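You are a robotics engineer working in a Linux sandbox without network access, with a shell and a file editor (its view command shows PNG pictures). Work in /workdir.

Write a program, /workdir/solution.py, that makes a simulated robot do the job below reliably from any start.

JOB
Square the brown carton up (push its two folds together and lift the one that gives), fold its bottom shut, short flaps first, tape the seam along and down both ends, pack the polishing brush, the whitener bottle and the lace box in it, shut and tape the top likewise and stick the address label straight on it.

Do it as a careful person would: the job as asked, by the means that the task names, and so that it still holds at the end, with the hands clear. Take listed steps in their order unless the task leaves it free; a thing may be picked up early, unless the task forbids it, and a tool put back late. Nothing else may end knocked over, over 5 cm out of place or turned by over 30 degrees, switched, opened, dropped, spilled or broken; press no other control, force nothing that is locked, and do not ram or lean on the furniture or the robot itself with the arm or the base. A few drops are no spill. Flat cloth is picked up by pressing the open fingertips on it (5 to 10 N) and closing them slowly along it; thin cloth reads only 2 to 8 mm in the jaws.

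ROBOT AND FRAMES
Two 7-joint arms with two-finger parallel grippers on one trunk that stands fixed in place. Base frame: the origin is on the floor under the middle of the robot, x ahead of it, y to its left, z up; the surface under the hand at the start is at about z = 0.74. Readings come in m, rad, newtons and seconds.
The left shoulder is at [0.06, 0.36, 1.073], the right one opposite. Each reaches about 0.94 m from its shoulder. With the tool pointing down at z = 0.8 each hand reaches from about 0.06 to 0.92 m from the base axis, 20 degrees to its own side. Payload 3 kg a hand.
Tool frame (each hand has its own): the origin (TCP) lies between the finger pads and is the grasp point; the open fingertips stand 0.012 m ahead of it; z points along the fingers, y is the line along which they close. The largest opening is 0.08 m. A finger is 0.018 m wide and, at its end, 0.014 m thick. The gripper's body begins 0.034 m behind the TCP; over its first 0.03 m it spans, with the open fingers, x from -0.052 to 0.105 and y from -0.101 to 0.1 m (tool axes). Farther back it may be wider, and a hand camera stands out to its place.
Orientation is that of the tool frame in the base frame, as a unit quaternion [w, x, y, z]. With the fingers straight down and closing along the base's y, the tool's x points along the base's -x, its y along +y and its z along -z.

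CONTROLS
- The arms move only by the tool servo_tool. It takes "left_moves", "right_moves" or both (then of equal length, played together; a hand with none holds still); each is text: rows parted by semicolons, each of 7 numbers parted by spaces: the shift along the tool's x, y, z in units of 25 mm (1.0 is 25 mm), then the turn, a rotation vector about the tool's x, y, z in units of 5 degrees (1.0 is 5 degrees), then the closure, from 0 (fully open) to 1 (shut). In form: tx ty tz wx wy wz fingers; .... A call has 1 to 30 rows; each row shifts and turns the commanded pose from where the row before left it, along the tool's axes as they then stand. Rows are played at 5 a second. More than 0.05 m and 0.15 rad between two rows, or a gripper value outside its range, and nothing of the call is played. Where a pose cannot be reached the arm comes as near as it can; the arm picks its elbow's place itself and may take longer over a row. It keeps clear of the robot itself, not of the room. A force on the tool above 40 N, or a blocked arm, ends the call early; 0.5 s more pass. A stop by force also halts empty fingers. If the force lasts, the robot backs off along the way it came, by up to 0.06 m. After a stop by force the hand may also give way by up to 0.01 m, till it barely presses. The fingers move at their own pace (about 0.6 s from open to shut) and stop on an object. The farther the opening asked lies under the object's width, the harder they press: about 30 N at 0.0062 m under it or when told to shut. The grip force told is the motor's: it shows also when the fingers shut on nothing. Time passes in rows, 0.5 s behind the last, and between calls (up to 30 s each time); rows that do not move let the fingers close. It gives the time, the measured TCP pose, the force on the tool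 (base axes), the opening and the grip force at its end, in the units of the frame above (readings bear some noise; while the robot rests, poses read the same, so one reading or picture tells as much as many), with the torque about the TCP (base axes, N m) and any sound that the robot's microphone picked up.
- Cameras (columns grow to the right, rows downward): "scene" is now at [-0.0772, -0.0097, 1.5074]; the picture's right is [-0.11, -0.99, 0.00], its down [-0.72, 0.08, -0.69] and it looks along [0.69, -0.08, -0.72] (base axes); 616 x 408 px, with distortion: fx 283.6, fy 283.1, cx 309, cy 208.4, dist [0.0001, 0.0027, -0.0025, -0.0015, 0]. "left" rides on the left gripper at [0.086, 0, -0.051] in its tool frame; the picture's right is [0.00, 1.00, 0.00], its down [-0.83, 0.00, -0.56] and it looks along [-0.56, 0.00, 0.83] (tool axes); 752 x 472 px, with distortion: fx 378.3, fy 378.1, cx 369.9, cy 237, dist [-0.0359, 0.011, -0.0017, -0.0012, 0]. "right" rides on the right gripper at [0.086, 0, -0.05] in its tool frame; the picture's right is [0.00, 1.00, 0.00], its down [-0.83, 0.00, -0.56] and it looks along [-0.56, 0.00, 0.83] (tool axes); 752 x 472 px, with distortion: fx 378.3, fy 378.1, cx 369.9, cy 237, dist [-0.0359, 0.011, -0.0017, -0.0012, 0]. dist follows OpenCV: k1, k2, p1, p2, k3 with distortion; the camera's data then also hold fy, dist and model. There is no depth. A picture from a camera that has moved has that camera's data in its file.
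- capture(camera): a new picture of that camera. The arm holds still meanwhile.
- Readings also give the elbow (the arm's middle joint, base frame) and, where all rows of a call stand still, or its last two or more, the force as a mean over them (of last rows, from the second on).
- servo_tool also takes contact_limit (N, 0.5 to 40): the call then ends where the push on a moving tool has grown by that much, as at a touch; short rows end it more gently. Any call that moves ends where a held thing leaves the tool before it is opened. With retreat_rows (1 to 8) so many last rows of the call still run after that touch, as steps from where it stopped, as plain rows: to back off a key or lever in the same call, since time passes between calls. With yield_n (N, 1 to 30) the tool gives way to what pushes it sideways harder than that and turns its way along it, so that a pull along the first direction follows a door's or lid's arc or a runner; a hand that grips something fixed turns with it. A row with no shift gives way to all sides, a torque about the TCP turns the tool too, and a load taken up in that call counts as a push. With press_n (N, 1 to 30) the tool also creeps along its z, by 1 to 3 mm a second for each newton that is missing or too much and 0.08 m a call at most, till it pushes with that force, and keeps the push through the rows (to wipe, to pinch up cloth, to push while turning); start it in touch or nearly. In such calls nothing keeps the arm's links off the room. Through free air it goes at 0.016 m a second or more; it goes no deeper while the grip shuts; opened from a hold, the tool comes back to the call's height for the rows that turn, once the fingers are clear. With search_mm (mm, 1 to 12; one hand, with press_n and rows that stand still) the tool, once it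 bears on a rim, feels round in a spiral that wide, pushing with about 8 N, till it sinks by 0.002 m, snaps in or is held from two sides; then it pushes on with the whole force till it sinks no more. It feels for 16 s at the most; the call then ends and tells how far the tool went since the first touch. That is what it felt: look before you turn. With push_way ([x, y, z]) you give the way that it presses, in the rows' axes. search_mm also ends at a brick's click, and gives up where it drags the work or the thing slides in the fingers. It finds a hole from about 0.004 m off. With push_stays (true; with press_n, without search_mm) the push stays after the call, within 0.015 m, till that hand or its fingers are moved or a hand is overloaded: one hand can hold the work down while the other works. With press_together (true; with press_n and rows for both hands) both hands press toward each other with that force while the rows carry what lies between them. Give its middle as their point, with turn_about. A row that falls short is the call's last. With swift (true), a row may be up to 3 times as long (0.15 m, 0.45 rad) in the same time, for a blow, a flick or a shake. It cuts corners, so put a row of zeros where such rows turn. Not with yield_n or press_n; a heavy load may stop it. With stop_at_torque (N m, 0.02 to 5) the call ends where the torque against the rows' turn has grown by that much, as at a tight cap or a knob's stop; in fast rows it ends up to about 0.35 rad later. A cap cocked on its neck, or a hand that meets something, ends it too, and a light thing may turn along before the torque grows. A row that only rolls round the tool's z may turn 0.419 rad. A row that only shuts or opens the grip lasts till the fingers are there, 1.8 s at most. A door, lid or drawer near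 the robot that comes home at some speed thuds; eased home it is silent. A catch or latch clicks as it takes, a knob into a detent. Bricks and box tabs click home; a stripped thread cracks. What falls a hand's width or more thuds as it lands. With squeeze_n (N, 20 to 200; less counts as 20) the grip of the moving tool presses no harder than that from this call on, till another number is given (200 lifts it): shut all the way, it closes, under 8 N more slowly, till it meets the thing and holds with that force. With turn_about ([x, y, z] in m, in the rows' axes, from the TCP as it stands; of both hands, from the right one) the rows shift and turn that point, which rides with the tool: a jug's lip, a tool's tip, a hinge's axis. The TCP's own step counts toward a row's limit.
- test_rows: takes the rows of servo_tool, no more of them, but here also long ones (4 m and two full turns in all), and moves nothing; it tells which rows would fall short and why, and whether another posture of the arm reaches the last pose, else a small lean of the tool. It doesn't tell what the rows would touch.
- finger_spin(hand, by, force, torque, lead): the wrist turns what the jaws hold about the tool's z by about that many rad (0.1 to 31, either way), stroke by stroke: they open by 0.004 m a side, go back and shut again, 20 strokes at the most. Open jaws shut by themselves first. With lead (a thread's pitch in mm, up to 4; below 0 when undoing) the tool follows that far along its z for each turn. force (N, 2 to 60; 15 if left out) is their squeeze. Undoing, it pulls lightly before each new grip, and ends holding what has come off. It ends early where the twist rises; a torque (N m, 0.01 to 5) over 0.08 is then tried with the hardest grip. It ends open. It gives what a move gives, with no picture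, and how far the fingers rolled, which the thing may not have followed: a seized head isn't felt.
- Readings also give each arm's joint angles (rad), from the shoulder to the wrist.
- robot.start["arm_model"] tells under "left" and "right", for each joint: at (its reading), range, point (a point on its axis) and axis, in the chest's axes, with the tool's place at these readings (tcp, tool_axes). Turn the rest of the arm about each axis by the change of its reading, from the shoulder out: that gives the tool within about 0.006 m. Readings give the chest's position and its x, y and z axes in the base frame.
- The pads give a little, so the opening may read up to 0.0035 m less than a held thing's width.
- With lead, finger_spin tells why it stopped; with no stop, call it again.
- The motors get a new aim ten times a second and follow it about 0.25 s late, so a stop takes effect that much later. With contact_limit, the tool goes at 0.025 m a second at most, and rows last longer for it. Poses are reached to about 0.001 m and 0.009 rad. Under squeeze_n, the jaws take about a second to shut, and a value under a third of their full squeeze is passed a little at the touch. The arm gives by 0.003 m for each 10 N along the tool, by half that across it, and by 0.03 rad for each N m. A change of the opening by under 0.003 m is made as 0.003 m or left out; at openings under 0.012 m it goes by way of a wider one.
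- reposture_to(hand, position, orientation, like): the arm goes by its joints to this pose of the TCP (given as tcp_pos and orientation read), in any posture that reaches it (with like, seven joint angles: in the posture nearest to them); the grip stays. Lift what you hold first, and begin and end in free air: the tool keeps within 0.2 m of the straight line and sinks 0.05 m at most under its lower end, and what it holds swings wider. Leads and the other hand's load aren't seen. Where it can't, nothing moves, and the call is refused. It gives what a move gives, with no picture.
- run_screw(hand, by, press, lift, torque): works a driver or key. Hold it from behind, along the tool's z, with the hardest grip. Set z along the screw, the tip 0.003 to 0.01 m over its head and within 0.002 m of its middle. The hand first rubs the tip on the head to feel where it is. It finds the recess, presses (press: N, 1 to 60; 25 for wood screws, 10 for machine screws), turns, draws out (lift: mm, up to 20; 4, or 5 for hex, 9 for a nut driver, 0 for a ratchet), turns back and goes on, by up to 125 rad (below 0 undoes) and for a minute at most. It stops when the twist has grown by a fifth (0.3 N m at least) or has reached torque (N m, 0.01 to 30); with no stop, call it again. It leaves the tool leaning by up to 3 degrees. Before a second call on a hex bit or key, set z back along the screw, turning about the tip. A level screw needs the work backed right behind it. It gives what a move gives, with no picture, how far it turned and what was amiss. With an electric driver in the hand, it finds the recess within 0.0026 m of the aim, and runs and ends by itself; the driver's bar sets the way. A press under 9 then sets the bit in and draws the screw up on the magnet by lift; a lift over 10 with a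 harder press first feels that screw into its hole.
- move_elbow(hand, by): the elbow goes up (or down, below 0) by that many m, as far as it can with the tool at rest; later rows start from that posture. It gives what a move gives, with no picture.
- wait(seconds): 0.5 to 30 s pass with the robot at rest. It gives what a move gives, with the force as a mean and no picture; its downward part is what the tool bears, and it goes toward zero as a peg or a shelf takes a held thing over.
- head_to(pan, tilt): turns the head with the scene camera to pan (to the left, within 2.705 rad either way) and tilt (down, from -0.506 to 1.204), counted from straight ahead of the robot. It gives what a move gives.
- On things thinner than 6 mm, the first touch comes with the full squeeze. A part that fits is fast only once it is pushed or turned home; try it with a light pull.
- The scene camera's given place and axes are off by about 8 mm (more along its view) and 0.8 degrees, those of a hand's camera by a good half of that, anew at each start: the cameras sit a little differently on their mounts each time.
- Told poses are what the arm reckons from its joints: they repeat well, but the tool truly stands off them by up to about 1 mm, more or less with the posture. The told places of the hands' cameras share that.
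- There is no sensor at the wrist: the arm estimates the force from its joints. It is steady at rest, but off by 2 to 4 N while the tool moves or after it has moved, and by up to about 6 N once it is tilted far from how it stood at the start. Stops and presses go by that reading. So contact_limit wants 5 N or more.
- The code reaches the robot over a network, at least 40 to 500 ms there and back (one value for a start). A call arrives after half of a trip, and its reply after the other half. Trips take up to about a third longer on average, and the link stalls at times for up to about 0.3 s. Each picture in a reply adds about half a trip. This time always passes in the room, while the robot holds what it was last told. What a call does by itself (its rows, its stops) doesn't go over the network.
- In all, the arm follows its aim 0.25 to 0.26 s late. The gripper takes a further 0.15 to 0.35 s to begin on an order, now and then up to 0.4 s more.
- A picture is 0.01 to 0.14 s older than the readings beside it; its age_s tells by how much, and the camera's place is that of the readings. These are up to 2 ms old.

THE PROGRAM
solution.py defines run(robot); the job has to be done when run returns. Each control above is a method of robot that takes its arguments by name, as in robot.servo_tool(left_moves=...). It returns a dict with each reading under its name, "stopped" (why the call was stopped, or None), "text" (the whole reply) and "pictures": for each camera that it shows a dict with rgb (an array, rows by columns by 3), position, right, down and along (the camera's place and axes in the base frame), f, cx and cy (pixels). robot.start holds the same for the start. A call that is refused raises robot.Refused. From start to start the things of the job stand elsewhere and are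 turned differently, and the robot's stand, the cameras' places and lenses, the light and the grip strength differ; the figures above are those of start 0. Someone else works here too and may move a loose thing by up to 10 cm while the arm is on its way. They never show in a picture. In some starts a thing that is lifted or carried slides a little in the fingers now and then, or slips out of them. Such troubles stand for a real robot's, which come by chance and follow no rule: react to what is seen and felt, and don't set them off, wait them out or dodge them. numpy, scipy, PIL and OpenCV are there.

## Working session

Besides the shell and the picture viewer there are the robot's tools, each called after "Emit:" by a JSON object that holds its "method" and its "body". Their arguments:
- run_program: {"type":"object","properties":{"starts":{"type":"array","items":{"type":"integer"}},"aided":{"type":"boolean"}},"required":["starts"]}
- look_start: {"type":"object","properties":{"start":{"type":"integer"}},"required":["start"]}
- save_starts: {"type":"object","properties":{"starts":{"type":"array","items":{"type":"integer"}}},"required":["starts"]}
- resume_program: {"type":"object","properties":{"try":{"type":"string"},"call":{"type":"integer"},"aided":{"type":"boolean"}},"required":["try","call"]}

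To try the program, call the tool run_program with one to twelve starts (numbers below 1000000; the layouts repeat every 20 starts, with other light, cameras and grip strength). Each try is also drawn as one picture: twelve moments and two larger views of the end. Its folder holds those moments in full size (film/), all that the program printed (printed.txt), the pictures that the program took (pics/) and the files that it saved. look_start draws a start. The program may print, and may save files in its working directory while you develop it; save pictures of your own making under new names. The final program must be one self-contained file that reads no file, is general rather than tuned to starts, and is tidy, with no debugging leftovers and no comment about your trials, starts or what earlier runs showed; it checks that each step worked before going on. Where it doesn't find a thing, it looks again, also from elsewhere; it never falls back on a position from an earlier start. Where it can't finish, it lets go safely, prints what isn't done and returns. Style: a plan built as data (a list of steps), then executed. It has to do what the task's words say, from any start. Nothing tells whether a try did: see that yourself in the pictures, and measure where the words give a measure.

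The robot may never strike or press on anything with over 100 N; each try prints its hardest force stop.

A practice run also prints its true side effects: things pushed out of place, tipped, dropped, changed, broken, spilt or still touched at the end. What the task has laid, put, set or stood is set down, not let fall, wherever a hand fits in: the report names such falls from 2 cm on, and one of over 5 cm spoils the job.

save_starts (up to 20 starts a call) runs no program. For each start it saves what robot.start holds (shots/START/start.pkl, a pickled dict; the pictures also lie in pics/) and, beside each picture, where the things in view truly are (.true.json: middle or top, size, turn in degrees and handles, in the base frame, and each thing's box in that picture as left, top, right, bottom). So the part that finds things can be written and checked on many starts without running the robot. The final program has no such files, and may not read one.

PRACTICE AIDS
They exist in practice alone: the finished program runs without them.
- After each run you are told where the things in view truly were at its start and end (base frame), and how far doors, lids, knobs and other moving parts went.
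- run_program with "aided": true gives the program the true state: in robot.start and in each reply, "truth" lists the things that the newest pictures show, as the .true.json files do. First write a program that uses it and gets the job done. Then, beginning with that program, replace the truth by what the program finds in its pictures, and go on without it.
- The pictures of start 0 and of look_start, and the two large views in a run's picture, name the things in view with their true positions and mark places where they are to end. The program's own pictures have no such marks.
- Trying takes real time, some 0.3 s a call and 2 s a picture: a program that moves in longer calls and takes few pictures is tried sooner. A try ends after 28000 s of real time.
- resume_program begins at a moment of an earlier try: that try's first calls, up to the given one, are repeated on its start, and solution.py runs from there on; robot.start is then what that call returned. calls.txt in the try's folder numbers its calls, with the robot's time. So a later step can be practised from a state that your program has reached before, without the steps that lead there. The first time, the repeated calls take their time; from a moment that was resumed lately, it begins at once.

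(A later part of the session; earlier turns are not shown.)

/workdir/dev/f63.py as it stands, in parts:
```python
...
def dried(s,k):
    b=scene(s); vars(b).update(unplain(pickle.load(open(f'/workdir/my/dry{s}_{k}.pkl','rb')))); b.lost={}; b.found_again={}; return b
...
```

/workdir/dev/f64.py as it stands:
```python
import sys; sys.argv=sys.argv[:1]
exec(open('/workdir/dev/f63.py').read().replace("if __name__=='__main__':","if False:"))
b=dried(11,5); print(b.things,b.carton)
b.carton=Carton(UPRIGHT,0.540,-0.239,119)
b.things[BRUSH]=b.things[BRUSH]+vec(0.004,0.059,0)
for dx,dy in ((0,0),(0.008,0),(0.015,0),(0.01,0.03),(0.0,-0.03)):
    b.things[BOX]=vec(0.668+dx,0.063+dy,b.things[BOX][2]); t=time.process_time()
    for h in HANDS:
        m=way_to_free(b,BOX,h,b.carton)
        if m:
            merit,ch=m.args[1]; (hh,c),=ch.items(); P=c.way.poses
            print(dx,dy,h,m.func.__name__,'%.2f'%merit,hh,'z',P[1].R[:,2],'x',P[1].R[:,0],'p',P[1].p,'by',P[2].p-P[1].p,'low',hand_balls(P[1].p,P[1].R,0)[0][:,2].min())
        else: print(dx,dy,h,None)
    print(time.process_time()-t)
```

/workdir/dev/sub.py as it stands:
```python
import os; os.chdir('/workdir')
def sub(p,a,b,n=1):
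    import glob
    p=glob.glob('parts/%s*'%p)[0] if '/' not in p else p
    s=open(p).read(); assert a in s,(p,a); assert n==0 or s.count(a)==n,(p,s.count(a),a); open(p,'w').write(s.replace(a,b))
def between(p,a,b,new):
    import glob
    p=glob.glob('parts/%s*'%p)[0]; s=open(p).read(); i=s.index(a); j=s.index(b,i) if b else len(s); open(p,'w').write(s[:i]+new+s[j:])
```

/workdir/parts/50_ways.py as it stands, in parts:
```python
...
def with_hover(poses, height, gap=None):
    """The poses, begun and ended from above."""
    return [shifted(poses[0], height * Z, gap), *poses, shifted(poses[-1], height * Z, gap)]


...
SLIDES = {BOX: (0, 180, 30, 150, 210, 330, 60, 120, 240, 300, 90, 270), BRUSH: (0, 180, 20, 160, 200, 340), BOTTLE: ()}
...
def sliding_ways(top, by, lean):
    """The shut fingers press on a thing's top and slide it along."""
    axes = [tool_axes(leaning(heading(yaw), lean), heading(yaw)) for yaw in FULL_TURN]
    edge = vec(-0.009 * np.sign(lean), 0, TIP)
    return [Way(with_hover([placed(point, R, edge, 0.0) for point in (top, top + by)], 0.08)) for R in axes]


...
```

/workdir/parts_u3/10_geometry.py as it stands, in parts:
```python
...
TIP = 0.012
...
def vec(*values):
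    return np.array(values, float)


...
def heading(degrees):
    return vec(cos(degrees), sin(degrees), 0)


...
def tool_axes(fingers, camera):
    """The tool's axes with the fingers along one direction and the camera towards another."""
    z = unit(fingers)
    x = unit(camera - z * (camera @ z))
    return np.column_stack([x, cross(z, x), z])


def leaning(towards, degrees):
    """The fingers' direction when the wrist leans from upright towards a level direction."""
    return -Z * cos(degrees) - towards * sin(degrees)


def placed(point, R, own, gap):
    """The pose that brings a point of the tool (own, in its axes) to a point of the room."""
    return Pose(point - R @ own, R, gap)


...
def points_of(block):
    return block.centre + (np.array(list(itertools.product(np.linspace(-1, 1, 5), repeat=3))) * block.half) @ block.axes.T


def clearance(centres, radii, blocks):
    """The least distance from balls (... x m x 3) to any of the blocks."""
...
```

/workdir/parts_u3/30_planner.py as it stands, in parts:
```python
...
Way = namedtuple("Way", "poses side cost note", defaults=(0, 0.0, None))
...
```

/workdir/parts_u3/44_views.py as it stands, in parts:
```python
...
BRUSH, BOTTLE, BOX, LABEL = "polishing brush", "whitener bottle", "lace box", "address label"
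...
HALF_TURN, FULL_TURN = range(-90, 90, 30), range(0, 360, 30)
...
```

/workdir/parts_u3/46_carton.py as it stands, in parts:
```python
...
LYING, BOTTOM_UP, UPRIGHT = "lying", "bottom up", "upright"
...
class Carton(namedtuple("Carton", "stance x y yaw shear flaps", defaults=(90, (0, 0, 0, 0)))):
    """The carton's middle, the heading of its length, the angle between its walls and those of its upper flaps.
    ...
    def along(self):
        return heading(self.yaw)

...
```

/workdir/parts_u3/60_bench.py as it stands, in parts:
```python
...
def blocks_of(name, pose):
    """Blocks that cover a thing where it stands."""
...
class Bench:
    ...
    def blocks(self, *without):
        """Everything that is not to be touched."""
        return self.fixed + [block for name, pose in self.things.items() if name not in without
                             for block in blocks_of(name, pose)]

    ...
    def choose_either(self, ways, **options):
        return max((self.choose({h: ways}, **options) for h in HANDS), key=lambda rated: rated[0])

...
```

```bash
cd /workdir && python3 - <<'E'
exec(open('/workdir/dev/sub.py').read())
sub('50','''    """The shut fingers press on a thing's top and slide it along."""
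    axes = [tool_axes(leaning(heading(yaw), lean), heading(yaw)) for yaw in FULL_TURN]
    edge = vec(-0.009 * np.sign(lean), 0, TIP)
''','''    """The shut fingers press on a thing's top and slide it along. Leaning, they reach in beside something tall."""
    axes = [tool_axes(leaning(heading(yaw), -lean), heading(yaw)) for yaw in FULL_TURN]
    edge = vec(-0.009 if lean else 0, 0, TIP)
''')
E
sed -i 's/merit,ch=/mm,ch=/; s/%merit/%mm/' dev/f64.py; python3 dev/f64.py | tail -n +2; cat mk.py; sed -n 1,200p dev/run.py | head -120; grep -n "" runs/096_start191/calls.txt | sed -n 228,262p | tr '\n' '|'
```

```text
0 0 left None
0 0 right None
0.8442014549999999
0.008 0 left None
0.008 0 right None
0.86542966
0.015 0 left None
0.015 0 right None
0.802232509
0.01 0.03 left None
0.01 0.03 right None
1.5471445910000003
0.0 -0.03 left slide_aside 0.48 left z [ 0.497  0.287 -0.819] x [0.709 0.41  0.574] p [0.668 0.033 0.785] by [-0.038  0.103  0.   ] low 0.7817154042814715
0.0 -0.03 right slide_aside 0.48 left z [ 0.497  0.287 -0.819] x [0.709 0.41  0.574] p [0.668 0.033 0.785] by [-0.038  0.103  0.   ] low 0.7817154042814715
0.8590159389999998
#!/usr/bin/env python3
# mk.py [from RUN] FIRST LAST [retry] [extra.py] : development solution.py
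import sys,glob,re,py_compile,os
os.chdir('/workdir'); a=sys.argv[1:]; state='None'
if a[0]=='from':
    run=glob.glob('runs/%s*'%a[1])[0]; a=a[2:]
    state=open(glob.glob(run+'/**/state%02d.txt'%int(a[0]),recursive=True)[0]).read(); t=eval(state)['t']
    L=[l for l in open(run+'/calls.txt') if re.search(r'(?<![\d.])%s(?!\d)'%re.escape('%.1f'%t),l[:40])]
    print(run,t,[l[:60] for l in L])
src=''.join(open(f).read() for f in sorted(glob.glob('parts/[0-8]*.py')))+open('dev/run.py').read()
src+='\nFIRST,LAST,RETRY=%s,%s,%s\nSTATE=%s\n'%(a[0],a[1],'retry' in a,state)
for x in a[2:]:
    if x.endswith('.py'): src+=open(x).read()
open('solution.py','w').write(src); py_compile.compile('solution.py',doraise=True)


# ---- development harness
import pickle,base64,time,traceback,json
np.set_printoptions(precision=3,suppress=True,linewidth=200)
class Proxy:
    def __init__(s,r): s.r=r; s.start=r.start; s.Refused=r.Refused; s.T={}; s.q={}; s.log=open('log.txt','w'); s.ql=open('joints.txt','w'); s.t=r.start.get('time_s',0)
    def __getattr__(s,n):
        f=getattr(s.r,n)
        def g(**k):
            try: o=f(**k)
            except s.Refused as e: print('REFUSED',n,{a:np.round(b,3) if isinstance(b,list) else b for a,b in k.items()},'from',s.q.get(k.get('hand')),e,file=s.log,flush=True); raise
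            s.q={h:o.get(h+'_joint angles',s.q.get(h)) for h in HANDS}
            if 'like' in k and np.abs(np.array(k['like'])-s.q[k['hand']]).max()>0.05: print('OTHER POSTURE',np.round(k['like'],2),s.q[k['hand']],file=s.log)
            s.t=o.get('time_s',s.t)
            if n!='capture': print(n,s.t,s.q,file=s.ql,flush=True)
            if o.get('truth'): s.T={t['name']:t for t in o['truth']}
            extra=[l for l in o['text'].split('\n') if l and not l.startswith(("left","right","chest","head","time_s","truth","stops so far"))]
            print('%.1f'%s.t,n,{a:(b.count(';')+1 if isinstance(b,str) and 'moves' in a else b) for a,b in k.items() if a not in('position','orientation','like')},*('%s p%s F%s g%.1f/%.0f'%(h[0],o.get(h+'_tcp_pos'),o.get(h+'_contact_force'),1000*o.get(h+'_finger_gap',0),o.get(h+'_grasp_force',0)) for h in HANDS if n!='capture'),'T%s'%o.get('right_torque') if n=='servo_tool' else '',str(extra)[:300] if n!='capture' else brief(s.T)+''.join(' GUN %s %s'%(t['centre'],t.get('tilt')) for t in o.get('truth',[]) if t['name']=='red tape gun' and t['centre'][2]>0.9),file=s.log,flush=True)
            return o
        return g
def brief(T):
    c=T.get("brown carton",{})
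    return '%s %s/%s '%(c.get('centre'),c.get('yaw'),c.get('tilt'))+" ".join("".join(w[0] for w in n.split()[2:]).upper()+"=%.0f"%t["now"] for n,t in T.items() if ("flap" in n and abs(t["now"])>2) or "left wall" in n)
def goods(T): return ' '.join('%s %s/%s/%s'%(n.split()[-1],t.get('centre'),t.get('yaw'),t.get('tilt',0)) for n,t in T.items() if n.split()[-1] in('box','brush','bottle','gun'))
def cs(c): return c and '%s %.4f %.4f yaw %.1f sh %.1f fl %s'%(c.stance,c.x,c.y,c.yaw,c.shear,np.round(c.flaps))
def plain(v):
    if isinstance(v,tuple) and hasattr(v,'_fields'): return ('NT',type(v).__name__,[plain(x) for x in v])
    if isinstance(v,np.ndarray): return ('A',v.tolist())
    if isinstance(v,dict): return {k:plain(x) for k,x in v.items()}
    if isinstance(v,list): return [plain(x) for x in v]
    if isinstance(v,tuple): return ('T',[plain(x) for x in v])
    if isinstance(v,np.generic): return v.item()
    return v
def unplain(v):
    if isinstance(v,tuple): return globals()[v[1]](*map(unplain,v[2])) if v[0]=='NT' else np.array(v[1]) if v[0]=='A' else tuple(map(unplain,v[1]))
    if isinstance(v,dict): return {k:unplain(x) for k,x in v.items()}
    if isinstance(v,list): return [unplain(x) for x in v]
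    return v
def save(b,k):
    st={a:v for a,v in vars(b).items() if a not in('robot','hands','planner','rated','found_again')}
    open('state%02d.txt'%k,'w').write(repr(dict(t=b.robot.t,bench=plain(st),aim=plain(b.hands.aim),load=plain(b.hands.load),model=b.robot.start['arm_model'])))
def restore(robot,S):
    robot.start['arm_model']=S['model']
    if 'left_tcp_pos' not in robot.start or 'chest position' not in robot.start: robot.start.update(robot.wait(seconds=0.5))
    b=Bench(robot); vars(b).update(unplain(S["bench"])); b.hands.aim=unplain(S['aim'])
    b.hands.load={h:(np.array(l[0]).reshape(-1,3),np.array(l[1])) for h,l in unplain(S['load']).items()}
    return b
_View=View.__init__
def _view(self,picture,mount,balls,n=[0]):
    _View(self,picture,mount,balls); n[0]+=1
    pickle.dump(({k:(cv2.imencode('.png',v)[1] if k=='rgb' else v) for k,v in picture.items()},mount.copy(),balls),open('view%03d.pkl'%n[0],'wb'))
View.__init__=_view
def name_of(act): return act.__name__ if hasattr(act,'__name__') else act.func.__name__
def run(robot):
    robot=Proxy(robot)
    b=restore(robot,STATE) if STATE else Bench(robot)
    def logged(k,act):
        def g(b):
            t0,c0=time.time(),time.process_time()
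            print('##',k,name_of(act),file=robot.log,flush=True)
            try: act(b)
            except Exception as e:
                msg=('FAILED',k,name_of(act),'t=%.0f'%robot.t,repr(e)[:200],[f'{f.name}:{f.lineno}' for f in traceback.extract_tb(e.__traceback__)][1:6])
                print(*msg); print(*msg,file=robot.log,flush=True); robot.capture(camera='scene'); raise
            finally: print('#=',k,name_of(act),'t=%.0f real %.0f cpu %.0f'%(robot.t,time.time()-t0,time.process_time()-c0),cs(b.carton),'|',brief(robot.T),goods(robot.T) if name_of(act)=='pack' else '',file=robot.log,flush=True)
        return g
    for k,(text,acts) in list(enumerate(PLAN))[FIRST:LAST]:
        acts=[logged(k,a) for a in acts]
        try: ok=carry_out(b,text,acts) if RETRY else ([a(b) for a in acts],True)[1]
        except Exception as e: ok=False; print(repr(e)[:200],[f'{f.name}:{f.lineno}' for f in traceback.extract_tb(e.__traceback__)][-3:])
        if not ok: print('GAVE UP at',k,text); return
        save(b,k+1)
    print('ALL DONE',cs(b.carton),'|',brief(robot.T))
228:228 473.1 s servo_tool|229:229 479.7 s servo_tool|230:230 480.8 s servo_tool|231:231 483.0 s servo_tool|232:232 485.0 s servo_tool|233:233 486.6 s servo_tool|234:234 489.2 s servo_tool|235:235 491.4 s reposture_to|236:236 493.7 s reposture_to|237:237 496.0 s reposture_to|238:238 498.2 s reposture_to|239:239 498.3 s capture|240:240 520.3 s reposture_to|241:241 520.5 s test_rows|242:242 521.9 s servo_tool|243:243 522.0 s capture|244:244 526.4 s servo_tool|245:245 528.5 s servo_tool|246:246 531.1 s servo_tool|247:247 532.9 s servo_tool|248:248 533.9 s servo_tool|249:249 536.9 s reposture_to|250:250 537.0 s capture|251:251 542.5 s reposture_to|252:252 544.2 s reposture_to|253:253 544.3 s test_rows|254:254 546.1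 s servo_tool|255:255 546.2 s capture|256:256 547.4 s capture|257:257 549.0 s servo_tool|258:258 552.0 s servo_tool|259:259 555.0 s servo_tool|260:260 561.4 s servo_tool|261:261 563.0 s wait|262:262 564.9 s reposture_to|
```

```bash
cd /workdir; cmp solution.py builds/u3.py && echo same; wc solution.py; ls parts; diff -r parts parts_u3
```

```text
same
  2652  16320 131561 solution.py
10_geometry.py
20_arm.py
30_planner.py
40_hands.py
44_views.py
46_carton.py
50_ways.py
60_bench.py
70_steps.py
71_handle.py
72_square.py
74_shut.py
76_pack.py
78_label.py
80_plan.py
diff -r parts/50_ways.py parts_u3/50_ways.py
155,159c155,158
< def sliding_ways(top, by, lean):
<     """The shut fingers press on a thing's top and slide it along. Leaning, they reach in beside something tall."""
<     axes = [tool_axes(leaning(heading(yaw), -lean), heading(yaw)) for yaw in FULL_TURN]
<     edge = vec(-0.009 if lean else 0, 0, TIP)
<     return [Way(with_hover([placed(point, R, edge, 0.0) for point in (top, top + by)], 0.08)) for R in axes]
---
> def sliding_ways(top, by):
>     """The shut fingers press on a thing's top and slide it along."""
>     return [Way(with_hover([placed(point, tool_axes(-Z, heading(yaw)), TIP * Z, 0.0) for point in (top, top + by)], 0.08))
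>             for yaw in FULL_TURN]
diff -r parts/71_handle.py parts_u3/71_handle.py
97,101c97,100
<     for lean in (0, 35):
<         for by in shifts(SLIDES[name], (0.3, 0.6, 1)):
<             rated = bench.choose_either(sliding_ways(block.centre + block.half * Z, by, lean), bulk=bulk, without=[name])
<             if rated[0] > 0.3:
<                 return partial(slide_aside, bench, rated)
---
>     for by in shifts(SLIDES[name], (0.3, 0.6, 1)):
>         rated = bench.choose_either(sliding_ways(block.centre + block.half * Z, by), bulk=bulk, without=[name])
>         if rated[0] > 0.3:
>             return partial(slide_aside, bench, rated)
diff -r parts/74_shut.py parts_u3/74_shut.py
11d10
<     """A flap that stands edge-on to the camera looks much like a folded one, so one in doubt is creased just once more."""
25c24
<     if min(bench.locate().flaps[1::2]) < 60 and max(carton.flaps[1::2]) < 60:
---
>     if min(bench.locate().flaps[1::2]) < 60:
91c90
<         return bench.choose(for_both(caging_ways, path), each=each) if min(carton.flaps[::2]) > FOLDED else (0, None)
---
>         return bench.choose(for_both(caging_ways, path), each=each)
```

```bash
cd /workdir; cat dev/f64.py; cat dev/f63.py; uptime; nproc
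```

```text
import sys; sys.argv=sys.argv[:1]
exec(open('/workdir/dev/f63.py').read().replace("if __name__=='__main__':","if False:"))
b=dried(11,5); print(b.things,b.carton)
b.carton=Carton(UPRIGHT,0.540,-0.239,119)
b.things[BRUSH]=b.things[BRUSH]+vec(0.004,0.059,0)
for dx,dy in ((0,0),(0.008,0),(0.015,0),(0.01,0.03),(0.0,-0.03)):
    b.things[BOX]=vec(0.668+dx,0.063+dy,b.things[BOX][2]); t=time.process_time()
    for h in HANDS:
        m=way_to_free(b,BOX,h,b.carton)
        if m:
            mm,ch=m.args[1]; (hh,c),=ch.items(); P=c.way.poses
            print(dx,dy,h,m.func.__name__,'%.2f'%mm,hh,'z',P[1].R[:,2],'x',P[1].R[:,0],'p',P[1].p,'by',P[2].p-P[1].p,'low',hand_balls(P[1].p,P[1].R,0)[0][:,2].min())
        else: print(dx,dy,h,None)
    print(time.process_time()-t)
exec(open('/workdir/dev/lib.py').read())
# how often can a good that someone has moved not be had by any hand?
def dried(s,k):
    b=scene(s); vars(b).update(unplain(pickle.load(open(f'/workdir/my/dry{s}_{k}.pkl','rb')))); b.lost={}; b.found_again={}; return b
def state_of(b,name):
    if any(b.pickings(name,h,b.carton) for h in HANDS): return 'p'
    for h in HANDS:
        m=way_to_free(b,name,h,b.carton)
        if m: return 's' if m.func is slide_aside else 'l'
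    return 'X'
if __name__=='__main__':
  tot={}
  for s in map(int,sys.argv[1:]):
    b=dried(s,5); rng=np.random.default_rng(s); line=[]
    b.carton=b.carton._replace(y=min(b.carton.y,-0.2))
    for name in GOODS:
        home=b.things[name].copy(); n=0
        for _ in range(60):
            p=home+rng.uniform(0.04,0.1)*heading(rng.uniform(0,360))
            body=[upright_block(posed(vec(0.026,0,0),b.things[LABEL]),b.things[LABEL][2],0.1,0.11,TABLE,TABLE+0.076)]
            if p[0]<b.edge+0.04 or p[1]>0.3 or clearance(points_of(blocks_of(name,p)[0]),0.0,b.blocks(name,LABEL)+body+[b.carton.block()])<0.01: continue
            b.things[name]=p; t=time.process_time(); r=state_of(b,name); tot[name,r]=tot.get((name,r),0)+1
            line.append(r if r!='X' else 'X(%s %.2f %.2f %.0f; room %s)'%(name[:5],*p,' '.join('%s %.2f'%(o[:5],clearance(points_of(blocks_of(name,p)[0]),0.0,blocks_of(o,b.things[o]))) for o in b.things if o!=name and math.dist(b.things[o][:2],p[:2])<0.17)))
            n+=1
            if n==6: break
        b.things[name]=home; line.append('|')
    print(s,''.join(line),flush=True)
  print(tot)
 02:21:28 up 1 day,  6:52,  0 users,  load average: 0.27, 0.56, 0.81
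2
```

```bash
cd /workdir; sed -n 1,175p parts/71_handle.py; sed -n 140,165p parts/50_ways.py
```

```text
def take(bench, hand, name, pickings, squeeze):
    """Picks a thing up from the table, after a last look at it from above. A look at only a part of it is a rough one."""
    def in_doubt(why):
        bench.lost[name] = bench.things.pop(name)
        return Trouble(why)

    hands, pose = bench.hands, bench.things[name]
    merit, choice = beside(pickings, *hands.parked_balls(OTHER[hand]))
    bench.begin((merit, choice and {hand: choice}))
    seen = bench.sight(bench.view(hand), name, pose, seen=0.15)
    if seen:
        change, whole = vec(*(seen.pose - pose)[:2], wrap(seen.pose[2] - pose[2], SYMMETRY[name])), seen.seen > 0.85
        if np.linalg.norm(change[:2]) > (0.008 if whole else 0.015) or abs(change[2]) > 8:
            bench.things[name] = seen.pose
            raise (Trouble if whole else in_doubt)(f"the {name} has been moved")
        pose = pose + change * whole
    elif name not in bench.found_again:
        raise in_doubt(f"the {name} is not under the hand")
    grip = choice.way.note
    hold = fetching_ways(pose, [grip])[0].poses[1]
    hands.move(hand, shifted(hold, 0.055 * Z), step=0.015)
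    if hands.move(hand, hold, step=0.005, hold=1, contact_limit=10):
        raise in_doubt(f"the {hand} hand met something above the {name}")
    hands.grip({hand: 0}, hold=6, squeeze_n=squeeze)
    if not (grip.width - 0.005 if bench.kind(name) is KINDS[name] else 0.025) < hands.gap(hand) < grip.width + 0.005:
        raise Trouble(f"the {hand} hand missed the {name}")
    del bench.things[name]
    bench.held[hand], hands.load[hand] = (name, grip, pose), load_of(name, grip)
    hands.shift(hand, 0.11 * Z, step=0.015)


def is_free(bench, name, spot, margin=0.0):
    covered = np.concatenate([points_of(block) for block in blocks_of(name, spot)])
    return spot[0] > bench.edge + 0.04 and clearance(covered, margin, [bench.carton.block(), *bench.blocks(name)]) > 0


def setting_plan(bench, hand, name, grip, pose, wanted):
    """The choice and the spot for setting a thing down: the wanted one, where it was taken from, or near there."""
    for spot in (wanted, pose, *(pose + far * heading(way) for far in (0.03, 0.06) for way in range(0, 360, 60))):
        if spot is pose or is_free(bench, name, spot):
            ways = [way for yaw in (FULL_TURN if name == BOTTLE else (0,)) for way in fetching_ways(spot + yaw * Z, [grip])]
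            rated = bench.choose({hand: ways}, [bench.carton.block()], each=THOROUGH, load=NO_LOAD)
            if rated[1]:
                return rated, spot
    return (0, None), None


def put_back(bench, hand, aside=None):
    """Sets what a hand holds down where it belongs, or aside from where it was taken."""
    hands = bench.hands
    name, grip, pose = bench.held[hand]
    rated, spot = setting_plan(bench, hand, name, grip, pose, bench.homes.get(name, pose) if aside is None else pose + aside)
    hover, hold = bench.take_up(rated)[hand]
    hands.alight({hand: hold._replace(gap=0)}, contact_limit=15)
    hands.grip({hand: hold.gap})
    del bench.held[hand]
    bench.things[name], hands.load[hand] = spot, NO_LOAD
    hands.move(hand, hover, step=0.025)


def lift_aside(bench, hand, name, pickings, by):
    take(bench, hand, name, pickings, GENTLE)
    put_back(bench, hand, by)


def slide_aside(bench, rated):
    hands = bench.hands
    (hand, poses), = bench.begin(rated).items()
    height = hands.feel_down(hand, poses[1], 0.022, 0.01) - 0.003
    hands.move(hand, *(shifted(pose, height * Z) for pose in poses[1:3]), step=0.003, hold=1)
    hands.move(hand, poses[3])
    bench.locate()


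def way_aside(bench, name, carton, suits):
    """The move that shifts one of the goods by the shortest way that suits, or None. What no hand can lift is slid."""
    pose, bulk = bench.things[name], [carton.block()]
    block, = blocks_of(name, pose)
    others = bench.blocks(name) + bulk
    needed = min(0.008, clearance(points_of(block), 0.0, others) - 0.001)

    def shifts(ways, stations):
        for far, way in itertools.product((0.03, 0.045, 0.06, 0.08, 0.11), ways):
            by = far * heading(pose[2] + way)
            swept = np.concatenate([points_of(block) + k * by for k in stations])
            if clearance(swept, 0.0, others) > needed and pose[0] + by[0] > bench.edge + 0.045 and suits(by):
                yield by

    for hand in HANDS:
        for by in shifts(FULL_TURN, (1,)) if bench.pickings(name, hand, carton) else ():
            grips = [choice.way.note for choice in bench.pickings(name, hand, carton, by)]
            pickings = [c for c in bench.pickings(name, hand, carton) if any(c.way.note is grip for grip in grips)]
            if pickings:
                return partial(lift_aside, bench, hand, name, pickings, by)
    for lean in (0, 35):
        for by in shifts(SLIDES[name], (0.3, 0.6, 1)):
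            rated = bench.choose_either(sliding_ways(block.centre + block.half * Z, by, lean), bulk=bulk, without=[name])
            if rated[0] > 0.3:
                return partial(slide_aside, bench, rated)
    return None


def give_way(bench):
    """Moves the nearest of the goods that can be moved away from the carton. Tells whether there was one."""
    def room(name, by=0 * X):
        return bench.carton.room(blocks_of(name, bench.things[name] + by))

    for name in sorted(set(GOODS) & set(bench.things), key=room):
        move = room(name) < 0.12 and way_aside(bench, name, bench.carton, lambda by: room(name, by) > room(name) + 0.05)
        if move:
            move()
            return True
    return False


def lies_inside(bench, name):
    """Whether the carton's floor, seen from above, shows the bottle's cap or is covered enough for a thing to be in."""
    view = name in GOODS and bench.carton.stance == UPRIGHT and bench.look_down(bench.carton.middle, 0)
    if not view:
        return False
    floor = view.colour[shape_of(view, [view.project(bench.carton.ring(0, 0.015 - HEIGHT))])]
    light, red, blue = (floor - np.median(floor, 0)).T
    covered = np.mean((light < -0.85) | (np.abs(red) > 0.1) | (blue > 0.15))
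    return {BOX: covered > 0.05, BRUSH: covered > 0.185, BOTTLE: teal(light, red, blue).mean() > 0.002}[name]


def find_again(bench, name):
    """A hand looks where the head sees something like a lost thing, in the carton, where it was lost, and all round."""
    stances = next((pair for pair in UPSET.items() if name in pair), [name])
    looks = [(own, kinds[own]) for own in stances for kinds in (KINDS, ON_ITS_SIDE) if own in kinds]

    def best_in(view, seen):
        found = [(s.match + 0.12 * (own == FALLEN), own, kind, s.pose) for own, kind in looks
                 for s in [view and bench.sight(view, own, seen=seen, kind=kind)] if s and s.match > 0.82]
        return max(found, key=lambda one: one[0])[1:] if found else None

    hint = best_in(bench.view(), 0.3)
    if not hint and lies_inside(bench, name):
        print(f"The {name} has fallen into the carton.")
        del bench.lost[name]
        return
    targets = [bench.lost[name], *(bench.carton.middle + 0.2 * heading(way) for way in range(0, 360, 60))]
    for _ in range(12):
        if not hint and not targets:
            return
        target = hint[2] if hint else targets.pop(0)
        hint = best_in(bench.look_down(target, 18 * (name in ON_ITS_SIDE)), 0.7)
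        if hint and math.dist(hint[2][:2], target[:2]) < 0.06:
            own, kind, pose = hint
            bench.found_again[own], bench.things[own] = kind, pose
            del bench.lost[name]
            return


def need(name, bench):
    if name in bench.lost or UPSET.get(name) in {**bench.lost, **bench.things}:
        raise Trouble(f"the {name} is not to be found")


def shift_gun(bench, name, rated, by=0 * X):
    """Grips the fallen tape gun, moves it without lifting it, lets go and looks where it has come to lie."""
    hands, tracks = bench.hands, bench.begin(rated)
    bench.lost[GUN] = bench.things.pop(name) + by
    if hands.play(tracks, 1, 2, step=0.005, contact_limit=10):
        raise Trouble("a hand came down on the tape gun")
    hands.play(tracks, 2, 3, hold=5, squeeze_n=FIRM)
    hands.play(tracks, 3, 5, step=0.01, swing=0.08)
    hands.play(tracks, 5, 6, hold=4)
    hands.play(tracks, 6, step=0.008)
    find_again(bench, GUN)


def lay_gun_flat(bench):
    return Grip(tip @ (grip.point - FALLEN_CAP) + (TABLE + 0.0635) * Z, tip @ grip.axes, grip.width)


def fetching_ways(pose, grips):
    """The hand comes down on a thing that stands at a pose."""
    holds = [Pose(posed(grip.point, pose), turn(Z, pose[2]) @ grip.axes, min(grip.width + 0.036, 0.072)) for grip in grips]
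    return [Way([shifted(hold, 0.11 * Z), hold], note=grip) for hold, grip in zip(holds, grips)]


def gazing_ways(target, slant):
    """The hand's camera looks down on a point of the table."""
    return [Way([placed(vec(*target[:2], TABLE) - 0.42 * leaning(heading(a), slant),
                        tool_axes(leaning(heading(a), slant - 28), heading(a)), CAMERA, OPEN)]) for a in FULL_TURN]


def sliding_ways(top, by, lean):
    """The shut fingers press on a thing's top and slide it along. Leaning, they reach in beside something tall."""
    axes = [tool_axes(leaning(heading(yaw), -lean), heading(yaw)) for yaw in FULL_TURN]
    edge = vec(-0.009 if lean else 0, 0, TIP)
    return [Way(with_hover([placed(point, R, edge, 0.0) for point in (top, top + by)], 0.08)) for R in axes]


def tipping_ways(pose):
    """The fingers take the top of the tape roll, lean the gun over towards its plate and slide off."""
    pivot, ways = vec(0.03, 0.03, TABLE), []
    for camera, angle in itertools.product((1, -1), (45, 33)):
```

```bash
cd /workdir; cat parts/74_shut.py | sed -n 1,125p; grep -n "def leaning" -A6 parts/*.py; grep -n "def tool_axes" -A8 parts/*.py; grep -n "def placed" -A6 parts/*.py; grep -n "def with_hover" -A8 parts/*.py; grep -n "def hand_balls" -B22 -A14 parts/*.py; grep -n "SLIDES" parts/*.py
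```

```text
MAKESHIFT = 0.26


def folding_plan(bench, carton, ways, each):
    return bench.choose(for_both(ways, carton), [carton.body()], each=each // 3, close=[carton.block()])


def fold_short_flaps(bench):
    """A flap that stands edge-on to the camera looks much like a folded one, so one in doubt is creased just once more."""
    hands, carton = bench.hands, bench.carton
    if max(carton.flaps[::2]) > FOLDED:
        return
    tracks = bench.begin(folding_plan(bench, carton, short_flap_ways, THOROUGH))
    bench.expect(*(carton._replace(flaps=(carton.flaps[0], a, carton.flaps[2], b))
                   for a, b in itertools.product((96, 78, 0), repeat=2)))
    hands.play(tracks, 1, 2, step=0.025)
    hands.play(tracks, 2, 7, step=0.01)
    hands.play(tracks, 7, 9, step=0.004)
    hands.wait(8)
    if max(hands.pose(hand).p[2] - hands.aim[hand].p[2] for hand in HANDS) > 0.005:
        raise Trouble("something is in the way of a short flap")
    hands.play(tracks, 9, step=0.025)
    if min(bench.locate().flaps[1::2]) < 60 and max(carton.flaps[1::2]) < 60:
        raise Trouble("the short flaps do not stay down")


def fold_long_flaps(bench):
    hands, carton = bench.hands, bench.carton
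    if min(carton.flaps[::2]) > FOLDED:
        return
    tracks = bench.begin(folding_plan(bench, carton, long_flap_ways, THOROUGH))
    bench.expect(*(carton._replace(flaps=(angle, 90, angle, 90)) for angle in (48, 38, 58, 18)))
    hands.play(tracks, 1, 3, step=0.02)
    hands.play(tracks, 3, 8, step=0.008)
    hands.wait(5)
    hands.play(tracks, 8, step=0.02)
    if min(bench.locate().flaps[::2]) <= FOLDED:
        raise Trouble("the long flaps do not stay folded")


def tape_plan(bench, carton, each, to_beat=0):
    """The merit, the gun's way, and the other hand's ways to hold the carton ahead of the gun and behind it."""
    shut, blocks = carton._replace(flaps=SHUT), bench.blocks(GUN)
    pickings = bench.pickings(GUN, "right", carton)
    guns = [choice for grip in GRIPS[GUN] if any(picking.way.note is grip for picking in pickings)
            for choice in bench.planner.rate("right", tape_ways(shut, grip), blocks, [shut.block()], load_of(GUN, grip), each)]
    holds, best = {}, (to_beat, None)
    for gun in varied(sorted(guns, key=lambda choice: -choice.merit), 8):
        way, (centres, radii) = gun.way.side, gun.balls
        rated = [(gun.merit, gun)]
        for phase, ways in ((slice(HANDOVER + 1), holding_ways), (slice(RESUME, None), steadying_ways)):
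            if min(merit for merit, _ in rated) > best[0]:
                if (way, ways) not in holds:
                    holds[way, ways] = bench.planner.rate("left", ways(shut, way), blocks, [shut.block()], each=each // 8 + 1)
                rated.append(beside(holds[way, ways], centres[phase], radii))
        merits, choices = zip(*rated)
        if min(merits) > best[0]:
            best = min(merits), choices
    return best if best[1] else (0, None)


def shutting_merit(bench, carton, to_beat, each):
    """A place that suits the taping as well as the folding saves a move in between."""
    merit = tape_plan(bench, carton, each, to_beat)[0]
    if min(carton.flaps[::2]) <= FOLDED:
        merit = max(merit, MAKESHIFT)
        for ways in (short_flap_ways, long_flap_ways):
            if merit > to_beat:
                merit = min(merit, folding_plan(bench, carton, ways, each)[0])
    return merit


def work_places(bench):
    """Free places for the standing carton, those first that mostly suit both arms: ahead, aslant and wholly on the table."""
    places = [bench.carton._replace(x=bench.edge + x, y=y, yaw=bench.carton.yaw + wrap(yaw - bench.carton.yaw, 180), shear=90)
              for x in np.arange(0.105, 0.32, 0.025) for y in np.arange(-0.4, 0.05, 0.04) for yaw in range(0, 180, 10)]
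    places.sort(key=lambda c: math.hypot(c.x - 0.5, c.y + 0.18) + 0.003 * abs(wrap(c.yaw - 25, 180))
                + 0.15 * (c.overhang(bench.edge) > 0.01))
    return (c for c in places if c.overhang(bench.edge) < 0.04 and c.room(bench.blocks()) > 0.02)


def carrying_plan(bench, carton, place, each):
    """The carton is drawn by its short flaps while they stand, by one alone once it cannot shear, else by two corners."""
    steps = 2 + round(math.dist(carton[1:3], place[1:3]) / 0.06 + abs(place.yaw - carton.yaw) / 20)
    path = [carton, *glide(carton, place, steps)]
    if min(c.room(bench.blocks()) for c in path[1:]) < 0.012:
        return 0, None
    if max(carton.flaps) > 15:
        return bench.choose(for_both(caging_ways, path), each=each) if min(carton.flaps[::2]) > FOLDED else (0, None)
    ways = for_both(pinching_ways, path)
    if carton.stance == UPRIGHT:
        return bench.choose_either(ways["left"], bulk=[carton.body()], each=each)
    return bench.choose(ways, bulk=[carton.body()], each=each)


def carrying_stops(bench, place, each):
    """The merit and the stops for bringing the carton to a place, with a new hold half way where one does not last."""
    carton, midway = bench.carton, glide(bench.carton, place, 2)[0]
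    direct = carrying_plan(bench, carton, place, each)[0]
    if direct > 0.3:
        return direct, [place]
    halves = 0.3 * min(carrying_plan(bench, *leg, each)[0] for leg in ((carton, midway), (midway, place)))
    return (halves, [midway, place]) if halves > direct else (direct, [place])


def make_room(merit_of, wanted, bench):
    """Brings the standing carton to where the arms can do the coming work on it."""
    def rate(each, place, to_beat):
        merit = merit_of(bench, place, to_beat, each)
        return min(merit, 2 * carrying_stops(bench, place, each // 5)[0]) if merit > to_beat else 0

    for attempt, enough in enumerate((wanted, min(wanted, 0.3), 0.2, 0.1, 0.1)):
        here = merit_of(bench, bench.carton, 0, THOROUGH)
        if here > enough:
            return
        merit, place = best_of(work_places(bench), partial(rate, min(20 + 20 * attempt, THOROUGH)))
        if merit > 1.2 * here:
            for stop in carrying_stops(bench, place, THOROUGH)[1]:
                carry(bench, carrying_plan(bench, bench.carton, stop, THOROUGH), stop)
        elif here > 0.1:
            return
        elif attempt and not give_way(bench):
            break
parts/10_geometry.py:77:def leaning(towards, degrees):
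parts/10_geometry.py-78-    """The fingers' direction when the wrist leans from upright towards a level direction."""
parts/10_geometry.py-79-    return -Z * cos(degrees) - towards * sin(degrees)
parts/10_geometry.py-80-
parts/10_geometry.py-81-
parts/10_geometry.py-82-def placed(point, R, own, gap):
parts/10_geometry.py-83-    """The pose that brings a point of the tool (own, in its axes) to a point of the room."""
parts/10_geometry.py:70:def tool_axes(fingers, camera):
parts/10_geometry.py-71-    """The tool's axes with the fingers along one direction and the camera towards another."""
parts/10_geometry.py-72-    z = unit(fingers)
parts/10_geometry.py-73-    x = unit(camera - z * (camera @ z))
parts/10_geometry.py-74-    return np.column_stack([x, cross(z, x), z])
parts/10_geometry.py-75-
parts/10_geometry.py-76-
parts/10_geometry.py-77-def leaning(towards, degrees):
parts/10_geometry.py-78-    """The fingers' direction when the wrist leans from upright towards a level direction."""
parts/10_geometry.py:82:def placed(point, R, own, gap):
parts/10_geometry.py-83-    """The pose that brings a point of the tool (own, in its axes) to a point of the room."""
parts/10_geometry.py-84-    return Pose(point - R @ own, R, gap)
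parts/10_geometry.py-85-
parts/10_geometry.py-86-
parts/10_geometry.py-87-def shifted(pose, by, gap=None):
parts/10_geometry.py-88-    return Pose(pose.p + by, pose.R, pose.gap if gap is None else gap)
parts/50_ways.py:10:def with_hover(poses, height, gap=None):
parts/50_ways.py-11-    """The poses, begun and ended from above."""
parts/50_ways.py-12-    return [shifted(poses[0], height * Z, gap), *poses, shifted(poses[-1], height * Z, gap)]
parts/50_ways.py-13-
parts/50_ways.py-14-
parts/50_ways.py-15-def glide(first, last, steps):
parts/50_ways.py-16-    """Cartons evenly spaced from after the first up to the last."""
parts/50_ways.py-17-    return [first.with_numbers(first.numbers() + (last.numbers() - first.numbers()) * k / steps)
parts/50_ways.py-18-            for k in range(1, steps + 1)]
parts/20_arm.py-3-
parts/20_arm.py-4-def _hand_balls():
parts/20_arm.py-5-    fingers = [((0, s * y, z), r) for s in (-1, 1)
parts/20_arm.py-6-               for y, z, r in ((0.007, 0.004, 0.009), (0.011, -0.009, 0.010), (0.017, -0.023, 0.012))]
parts/20_arm.py-7-    body = [((0, y, -0.055), 0.022) for y in np.linspace(-0.08, 0.08, 7)]
parts/20_arm.py-8-    body += [((0, y, -0.08), 0.028) for y in np.linspace(-0.075, 0.075, 5)]
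parts/20_arm.py-9-    body += [((-0.037, 0, -0.062), 0.021), ((0.093, 0, -0.06), 0.02), ((0.06, 0, -0.075), 0.012)]
parts/20_arm.py-10-    body += [((0, y, -0.12), 0.028) for y in (-0.06, 0.06)]
parts/20_arm.py-11-    body += [((0, 0, z), 0.048) for z in (-0.125, -0.165, -0.205, -0.24)]
parts/20_arm.py-12-    centres = np.array([c for c, _ in fingers + body], float)
parts/20_arm.py-13-    spread = np.zeros_like(centres)
parts/20_arm.py-14-    spread[:len(fingers), 1] = np.sign(centres[:len(fingers), 1]) / 2
parts/20_arm.py-15-    return centres, spread, np.array([r for _, r in fingers + body])
parts/20_arm.py-16-
parts/20_arm.py-17-
parts/20_arm.py-18-HAND_CENTRES, HAND_SPREAD, HAND_RADII = _hand_balls()
parts/20_arm.py-19-FINGER_BALLS = 6
parts/20_arm.py-20-NO_LOAD = (np.zeros((0, 3)), np.zeros(0))
parts/20_arm.py-21-TRUNK = Block(vec(-0.14, 0, 1.0), np.eye(3), vec(0.14, 0.11, 0.6))
parts/20_arm.py-22-FLOOR = upright_block((0.8, 0), 0, 1.2, 3, 0, TABLE)
parts/20_arm.py-23-
parts/20_arm.py-24-
parts/20_arm.py:25:def hand_balls(p, R, gap, load=NO_LOAD):
parts/20_arm.py-26-    """Balls that cover the hand and what it carries, for arrays of poses."""
parts/20_arm.py-27-    own = np.concatenate([HAND_CENTRES, load[0]])
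parts/20_arm.py-28-    spread = np.concatenate([HAND_SPREAD, 0 * load[0]])
parts/20_arm.py-29-    own = own + np.asarray(gap)[..., None, None] * spread
parts/20_arm.py-30-    return p[..., None, :] + own @ R.swapaxes(-1, -2), np.concatenate([HAND_RADII, load[1]])
parts/20_arm.py-31-
parts/20_arm.py-32-
parts/20_arm.py-33-class Arm:
parts/20_arm.py-34-    """Kinematics and a ball model of one arm, for many postures at once."""
parts/20_arm.py-35-
parts/20_arm.py-36-    def __init__(self, model, chest):
parts/20_arm.py-37-        self.at = np.array(model["at"])
parts/20_arm.py-38-        self.low, self.high = np.array(model["range"]).T
parts/20_arm.py-39-        self.axis = np.array([unit(a) for a in model["axis"]])
parts/50_ways.py:119:SLIDES = {BOX: (0, 180, 30, 150, 210, 330, 60, 120, 240, 300, 90, 270), BRUSH: (0, 180, 20, 160, 200, 340), BOTTLE: ()}
parts/71_handle.py:98:        for by in shifts(SLIDES[name], (0.3, 0.6, 1)):
```

```bash
cd /workdir; ls runs/096_start191; cat runs/096_start191/printed.txt; sed -n 250,275p runs/096_start191/calls.txt | cut -c1-200
```

```text
calls.txt
film
film.png
pics
printed.txt
solution.py
Trouble while trying to pack the lace box: the left hand missed the lace box
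Trouble while trying to pack the lace box: there is no place to work on the carton
Trouble while trying to pack the lace box: there is no place to work on the carton
Trouble while trying to pack the lace box: there is no place to work on the carton
Trouble while trying to pack the lace box: there is no place to work on the carton
Trouble while trying to pack the lace box: there is no place to work on the carton
Trouble while trying to pack the lace box: there is no place to work on the carton
Trouble while trying to pack the lace box: there is no place to work on the carton
Trouble while trying to pack the lace box: there is no place to work on the carton
Trouble while trying to pack the lace box: there is no place to work on the carton
Not done: pack the lace box; pack the polishing brush; pack the whitener bottle; fold the top shut; tape the top; lay the label on; press the label down; put the tape gun back
250 537.0 s capture
251 542.5 s reposture_to
252 544.2 s reposture_to
253 544.3 s test_rows
254 546.1 s servo_tool
255 546.2 s capture
256 547.4 s capture
257 549.0 s servo_tool
258 552.0 s servo_tool
259 555.0 s servo_tool
260 561.4 s servo_tool
261 563.0 s wait
262 564.9 s reposture_to
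263 566.5 s reposture_to
264 566.6 s capture
265 598.2 s reposture_to
266 599.8 s reposture_to
267 599.9 s test_rows
268 601.7 s servo_tool
269 601.8 s capture
270 602.9 s capture
271 604.6 s servo_tool
272 607.6 s servo_tool
273 610.0 s servo_tool
274 612.2 s servo_tool
275 614.1 s reposture_to
```

```bash
cd /workdir; ls runs/096_start191/pics | tail -30 | tr '\n' ' '; grep -n "def feel_down" -A16 parts/40_hands.py; cat > dev/f65.py <<'EOF'
import sys; sys.argv=sys.argv[:1]
exec(open('/workdir/dev/f63.py').read().replace("if __name__=='__main__':","if False:"))
b=dried(11,5); print(b.things,b.carton)
b.carton=Carton(UPRIGHT,0.540,-0.239,119)
b.things[BRUSH]=b.things[BRUSH]+vec(0.004,0.059,0)
b.things[BOX]=vec(0.668,0.063,b.things[BOX][2])
block,=blocks_of(BOX,b.things[BOX]); print(block)
print(blocks_of(LABEL,b.things[LABEL]))
def ways(top,by,lean,side):
    out=[]
    for yaw in FULL_TURN:
        R=tool_axes(leaning(heading(yaw+side),lean),heading(yaw))
        out.append(Way(with_hover([placed(p,R,TIP*Z,0.0) for p in (top,top+by)],0.08)))
    return out
pose=b.things[BOX]
others=b.blocks(BOX)+[b.carton.block()]
needed=min(0.008,clearance(points_of(block),0.0,others)-0.001); print(needed)
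for far in (0.03,0.06):
  for way in SLIDES[BOX]:
    by=far*heading(pose[2]+way)
    swept=np.concatenate([points_of(block)+k*by for k in (0.3,0.6,1)])
    if clearance(swept,0.0,others)<=needed: continue
    row=[]
    for lean,side in ((0,0),(15,0),(25,0),(15,180),(25,180),(35,180),(20,90),(20,270),(35,90),(35,270)):
        r=b.choose_either(ways(block.centre+block.half*Z,by,lean,side),bulk=[b.carton.block()],without=[BOX])
        row.append('%.2f'%r[0])
    print(far,way,by.round(3),*row,flush=True)
EOF
time python3 dev/f65.py
```

```text
286_scene.json 286_scene.png 291_scene.json 291_scene.png 292_left.json 292_left.png 300_scene.json 300_scene.png 306_scene.json 306_scene.png 307_left.json 307_left.png 323_scene.json 323_scene.png 326_scene.json 326_scene.png 329_scene.json 329_scene.png 332_scene.json 332_scene.png 335_scene.json 335_scene.png 338_scene.json 338_scene.png 341_scene.json 341_scene.png 344_scene.json 344_scene.png 347_scene.json 347_scene.png 120:    def feel_down(self, hand, pose, above, below):
121-        """Lowers the hand until it bears on something near a pose. Gives the height of the first touch over that pose."""
122-        self.move(hand, shifted(pose, above * Z), step=0.01, hold=1)
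123-        free = self.force(hand)[2]
124-        while self.force(hand)[2] < free + 6:
125-            if self.aim[hand].p[2] < pose.p[2] - below:
126-                raise Trouble(f"the {hand} hand felt nothing")
127-            self.shift(hand, -0.003 * Z, step=0.001, hold=1)
128-        return self.aim[hand].p[2] + (self.force(hand)[2] - free) / STIFFNESS - pose.p[2]
129-
130-    def balls(self, hand, q):
131-        """Balls that cover an arm, its hand and its load in postures q (n x 7)."""
132-        arm = self.planner.arms[hand]
133-        _, _, p, R = arm.forward(q)
134-        own = hand_balls(p, R, np.full(len(q), max(self.gap(hand), self.aim[hand].gap)), self.load[hand])
135-        links = arm.balls(q)
136-        return own, (np.concatenate([links[0], own[0]], 1), np.concatenate([links[1], own[1]]))
{'lace box': array([  0.623,   0.13 , -99.83 ]), 'polishing brush': array([ 0.484,  0.005, 57.404]), 'whitener bottle': array([0.442, 0.195, 0.153]), 'address label': array([ 0.743,  0.033, 12.902]), 'tape gun': array([ 0.582, -0.681, 18.674])} Carton(stance='upright', x=0.5430000000000001, y=-0.16000000000000014, yaw=-140.0, shear=90, flaps=(0, 0, 0, 0))
Block(centre=array([0.668, 0.063, 0.755]), axes=array([[-0.171,  0.985,  0.   ],
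       [-0.985, -0.171,  0.   ],
       [ 0.   ,  0.   ,  1.   ]]), half=array([0.043, 0.024, 0.015]))
[Block(centre=array([0.757, 0.037, 0.778]), axes=array([[ 0.975, -0.223,  0.   ],
       [ 0.223,  0.975,  0.   ],
       [ 0.   ,  0.   ,  1.   ]]), half=array([0.071, 0.06 , 0.038]))]
-0.013552340165542257
0.03 210 [-0.01   0.028  0.   ] 0.00 0.29 0.25 0.29 0.41 0.54 0.00 0.00 0.00 0.00
0.03 330 [-0.019 -0.023  0.   ] 0.00 0.30 0.41 0.30 0.41 0.51 0.00 0.00 0.00 0.00
0.03 240 [-0.023  0.019  0.   ] 0.00 0.29 0.00 0.30 0.42 0.52 0.00 0.00 0.00 0.00
0.03 300 [-0.028 -0.01   0.   ] 0.00 0.30 0.42 0.30 0.42 0.52 0.00 0.00 0.00 0.00
0.03 270 [-0.03   0.005  0.   ] 0.00 0.30 0.00 0.30 0.42 0.53 0.00 0.00 0.00 0.00
0.06 180 [0.01  0.059 0.   ] 0.00 0.29 0.40 0.29 0.40 0.53 0.00 0.00 0.00 0.00
0.06 210 [-0.021  0.056  0.   ] 0.00 0.28 0.29 0.28 0.42 0.53 0.00 0.00 0.00 0.00
0.06 330 [-0.038 -0.046  0.   ] 0.00 0.31 0.40 0.31 0.39 0.50 0.00 0.00 0.00 0.00
0.06 240 [-0.046  0.038  0.   ] 0.00 0.30 0.00 0.30 0.42 0.51 0.00 0.00 0.00 0.00
0.06 300 [-0.056 -0.021  0.   ] 0.00 0.30 0.00 0.31 0.42 0.54 0.00 0.00 0.00 0.00
0.06 270 [-0.059  0.01   0.   ] 0.00 0.30 0.00 0.30 0.41 0.52 0.00 0.00 0.00 0.00
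real	0m2.853s
user	0m2.889s
sys	0m0.035s
```

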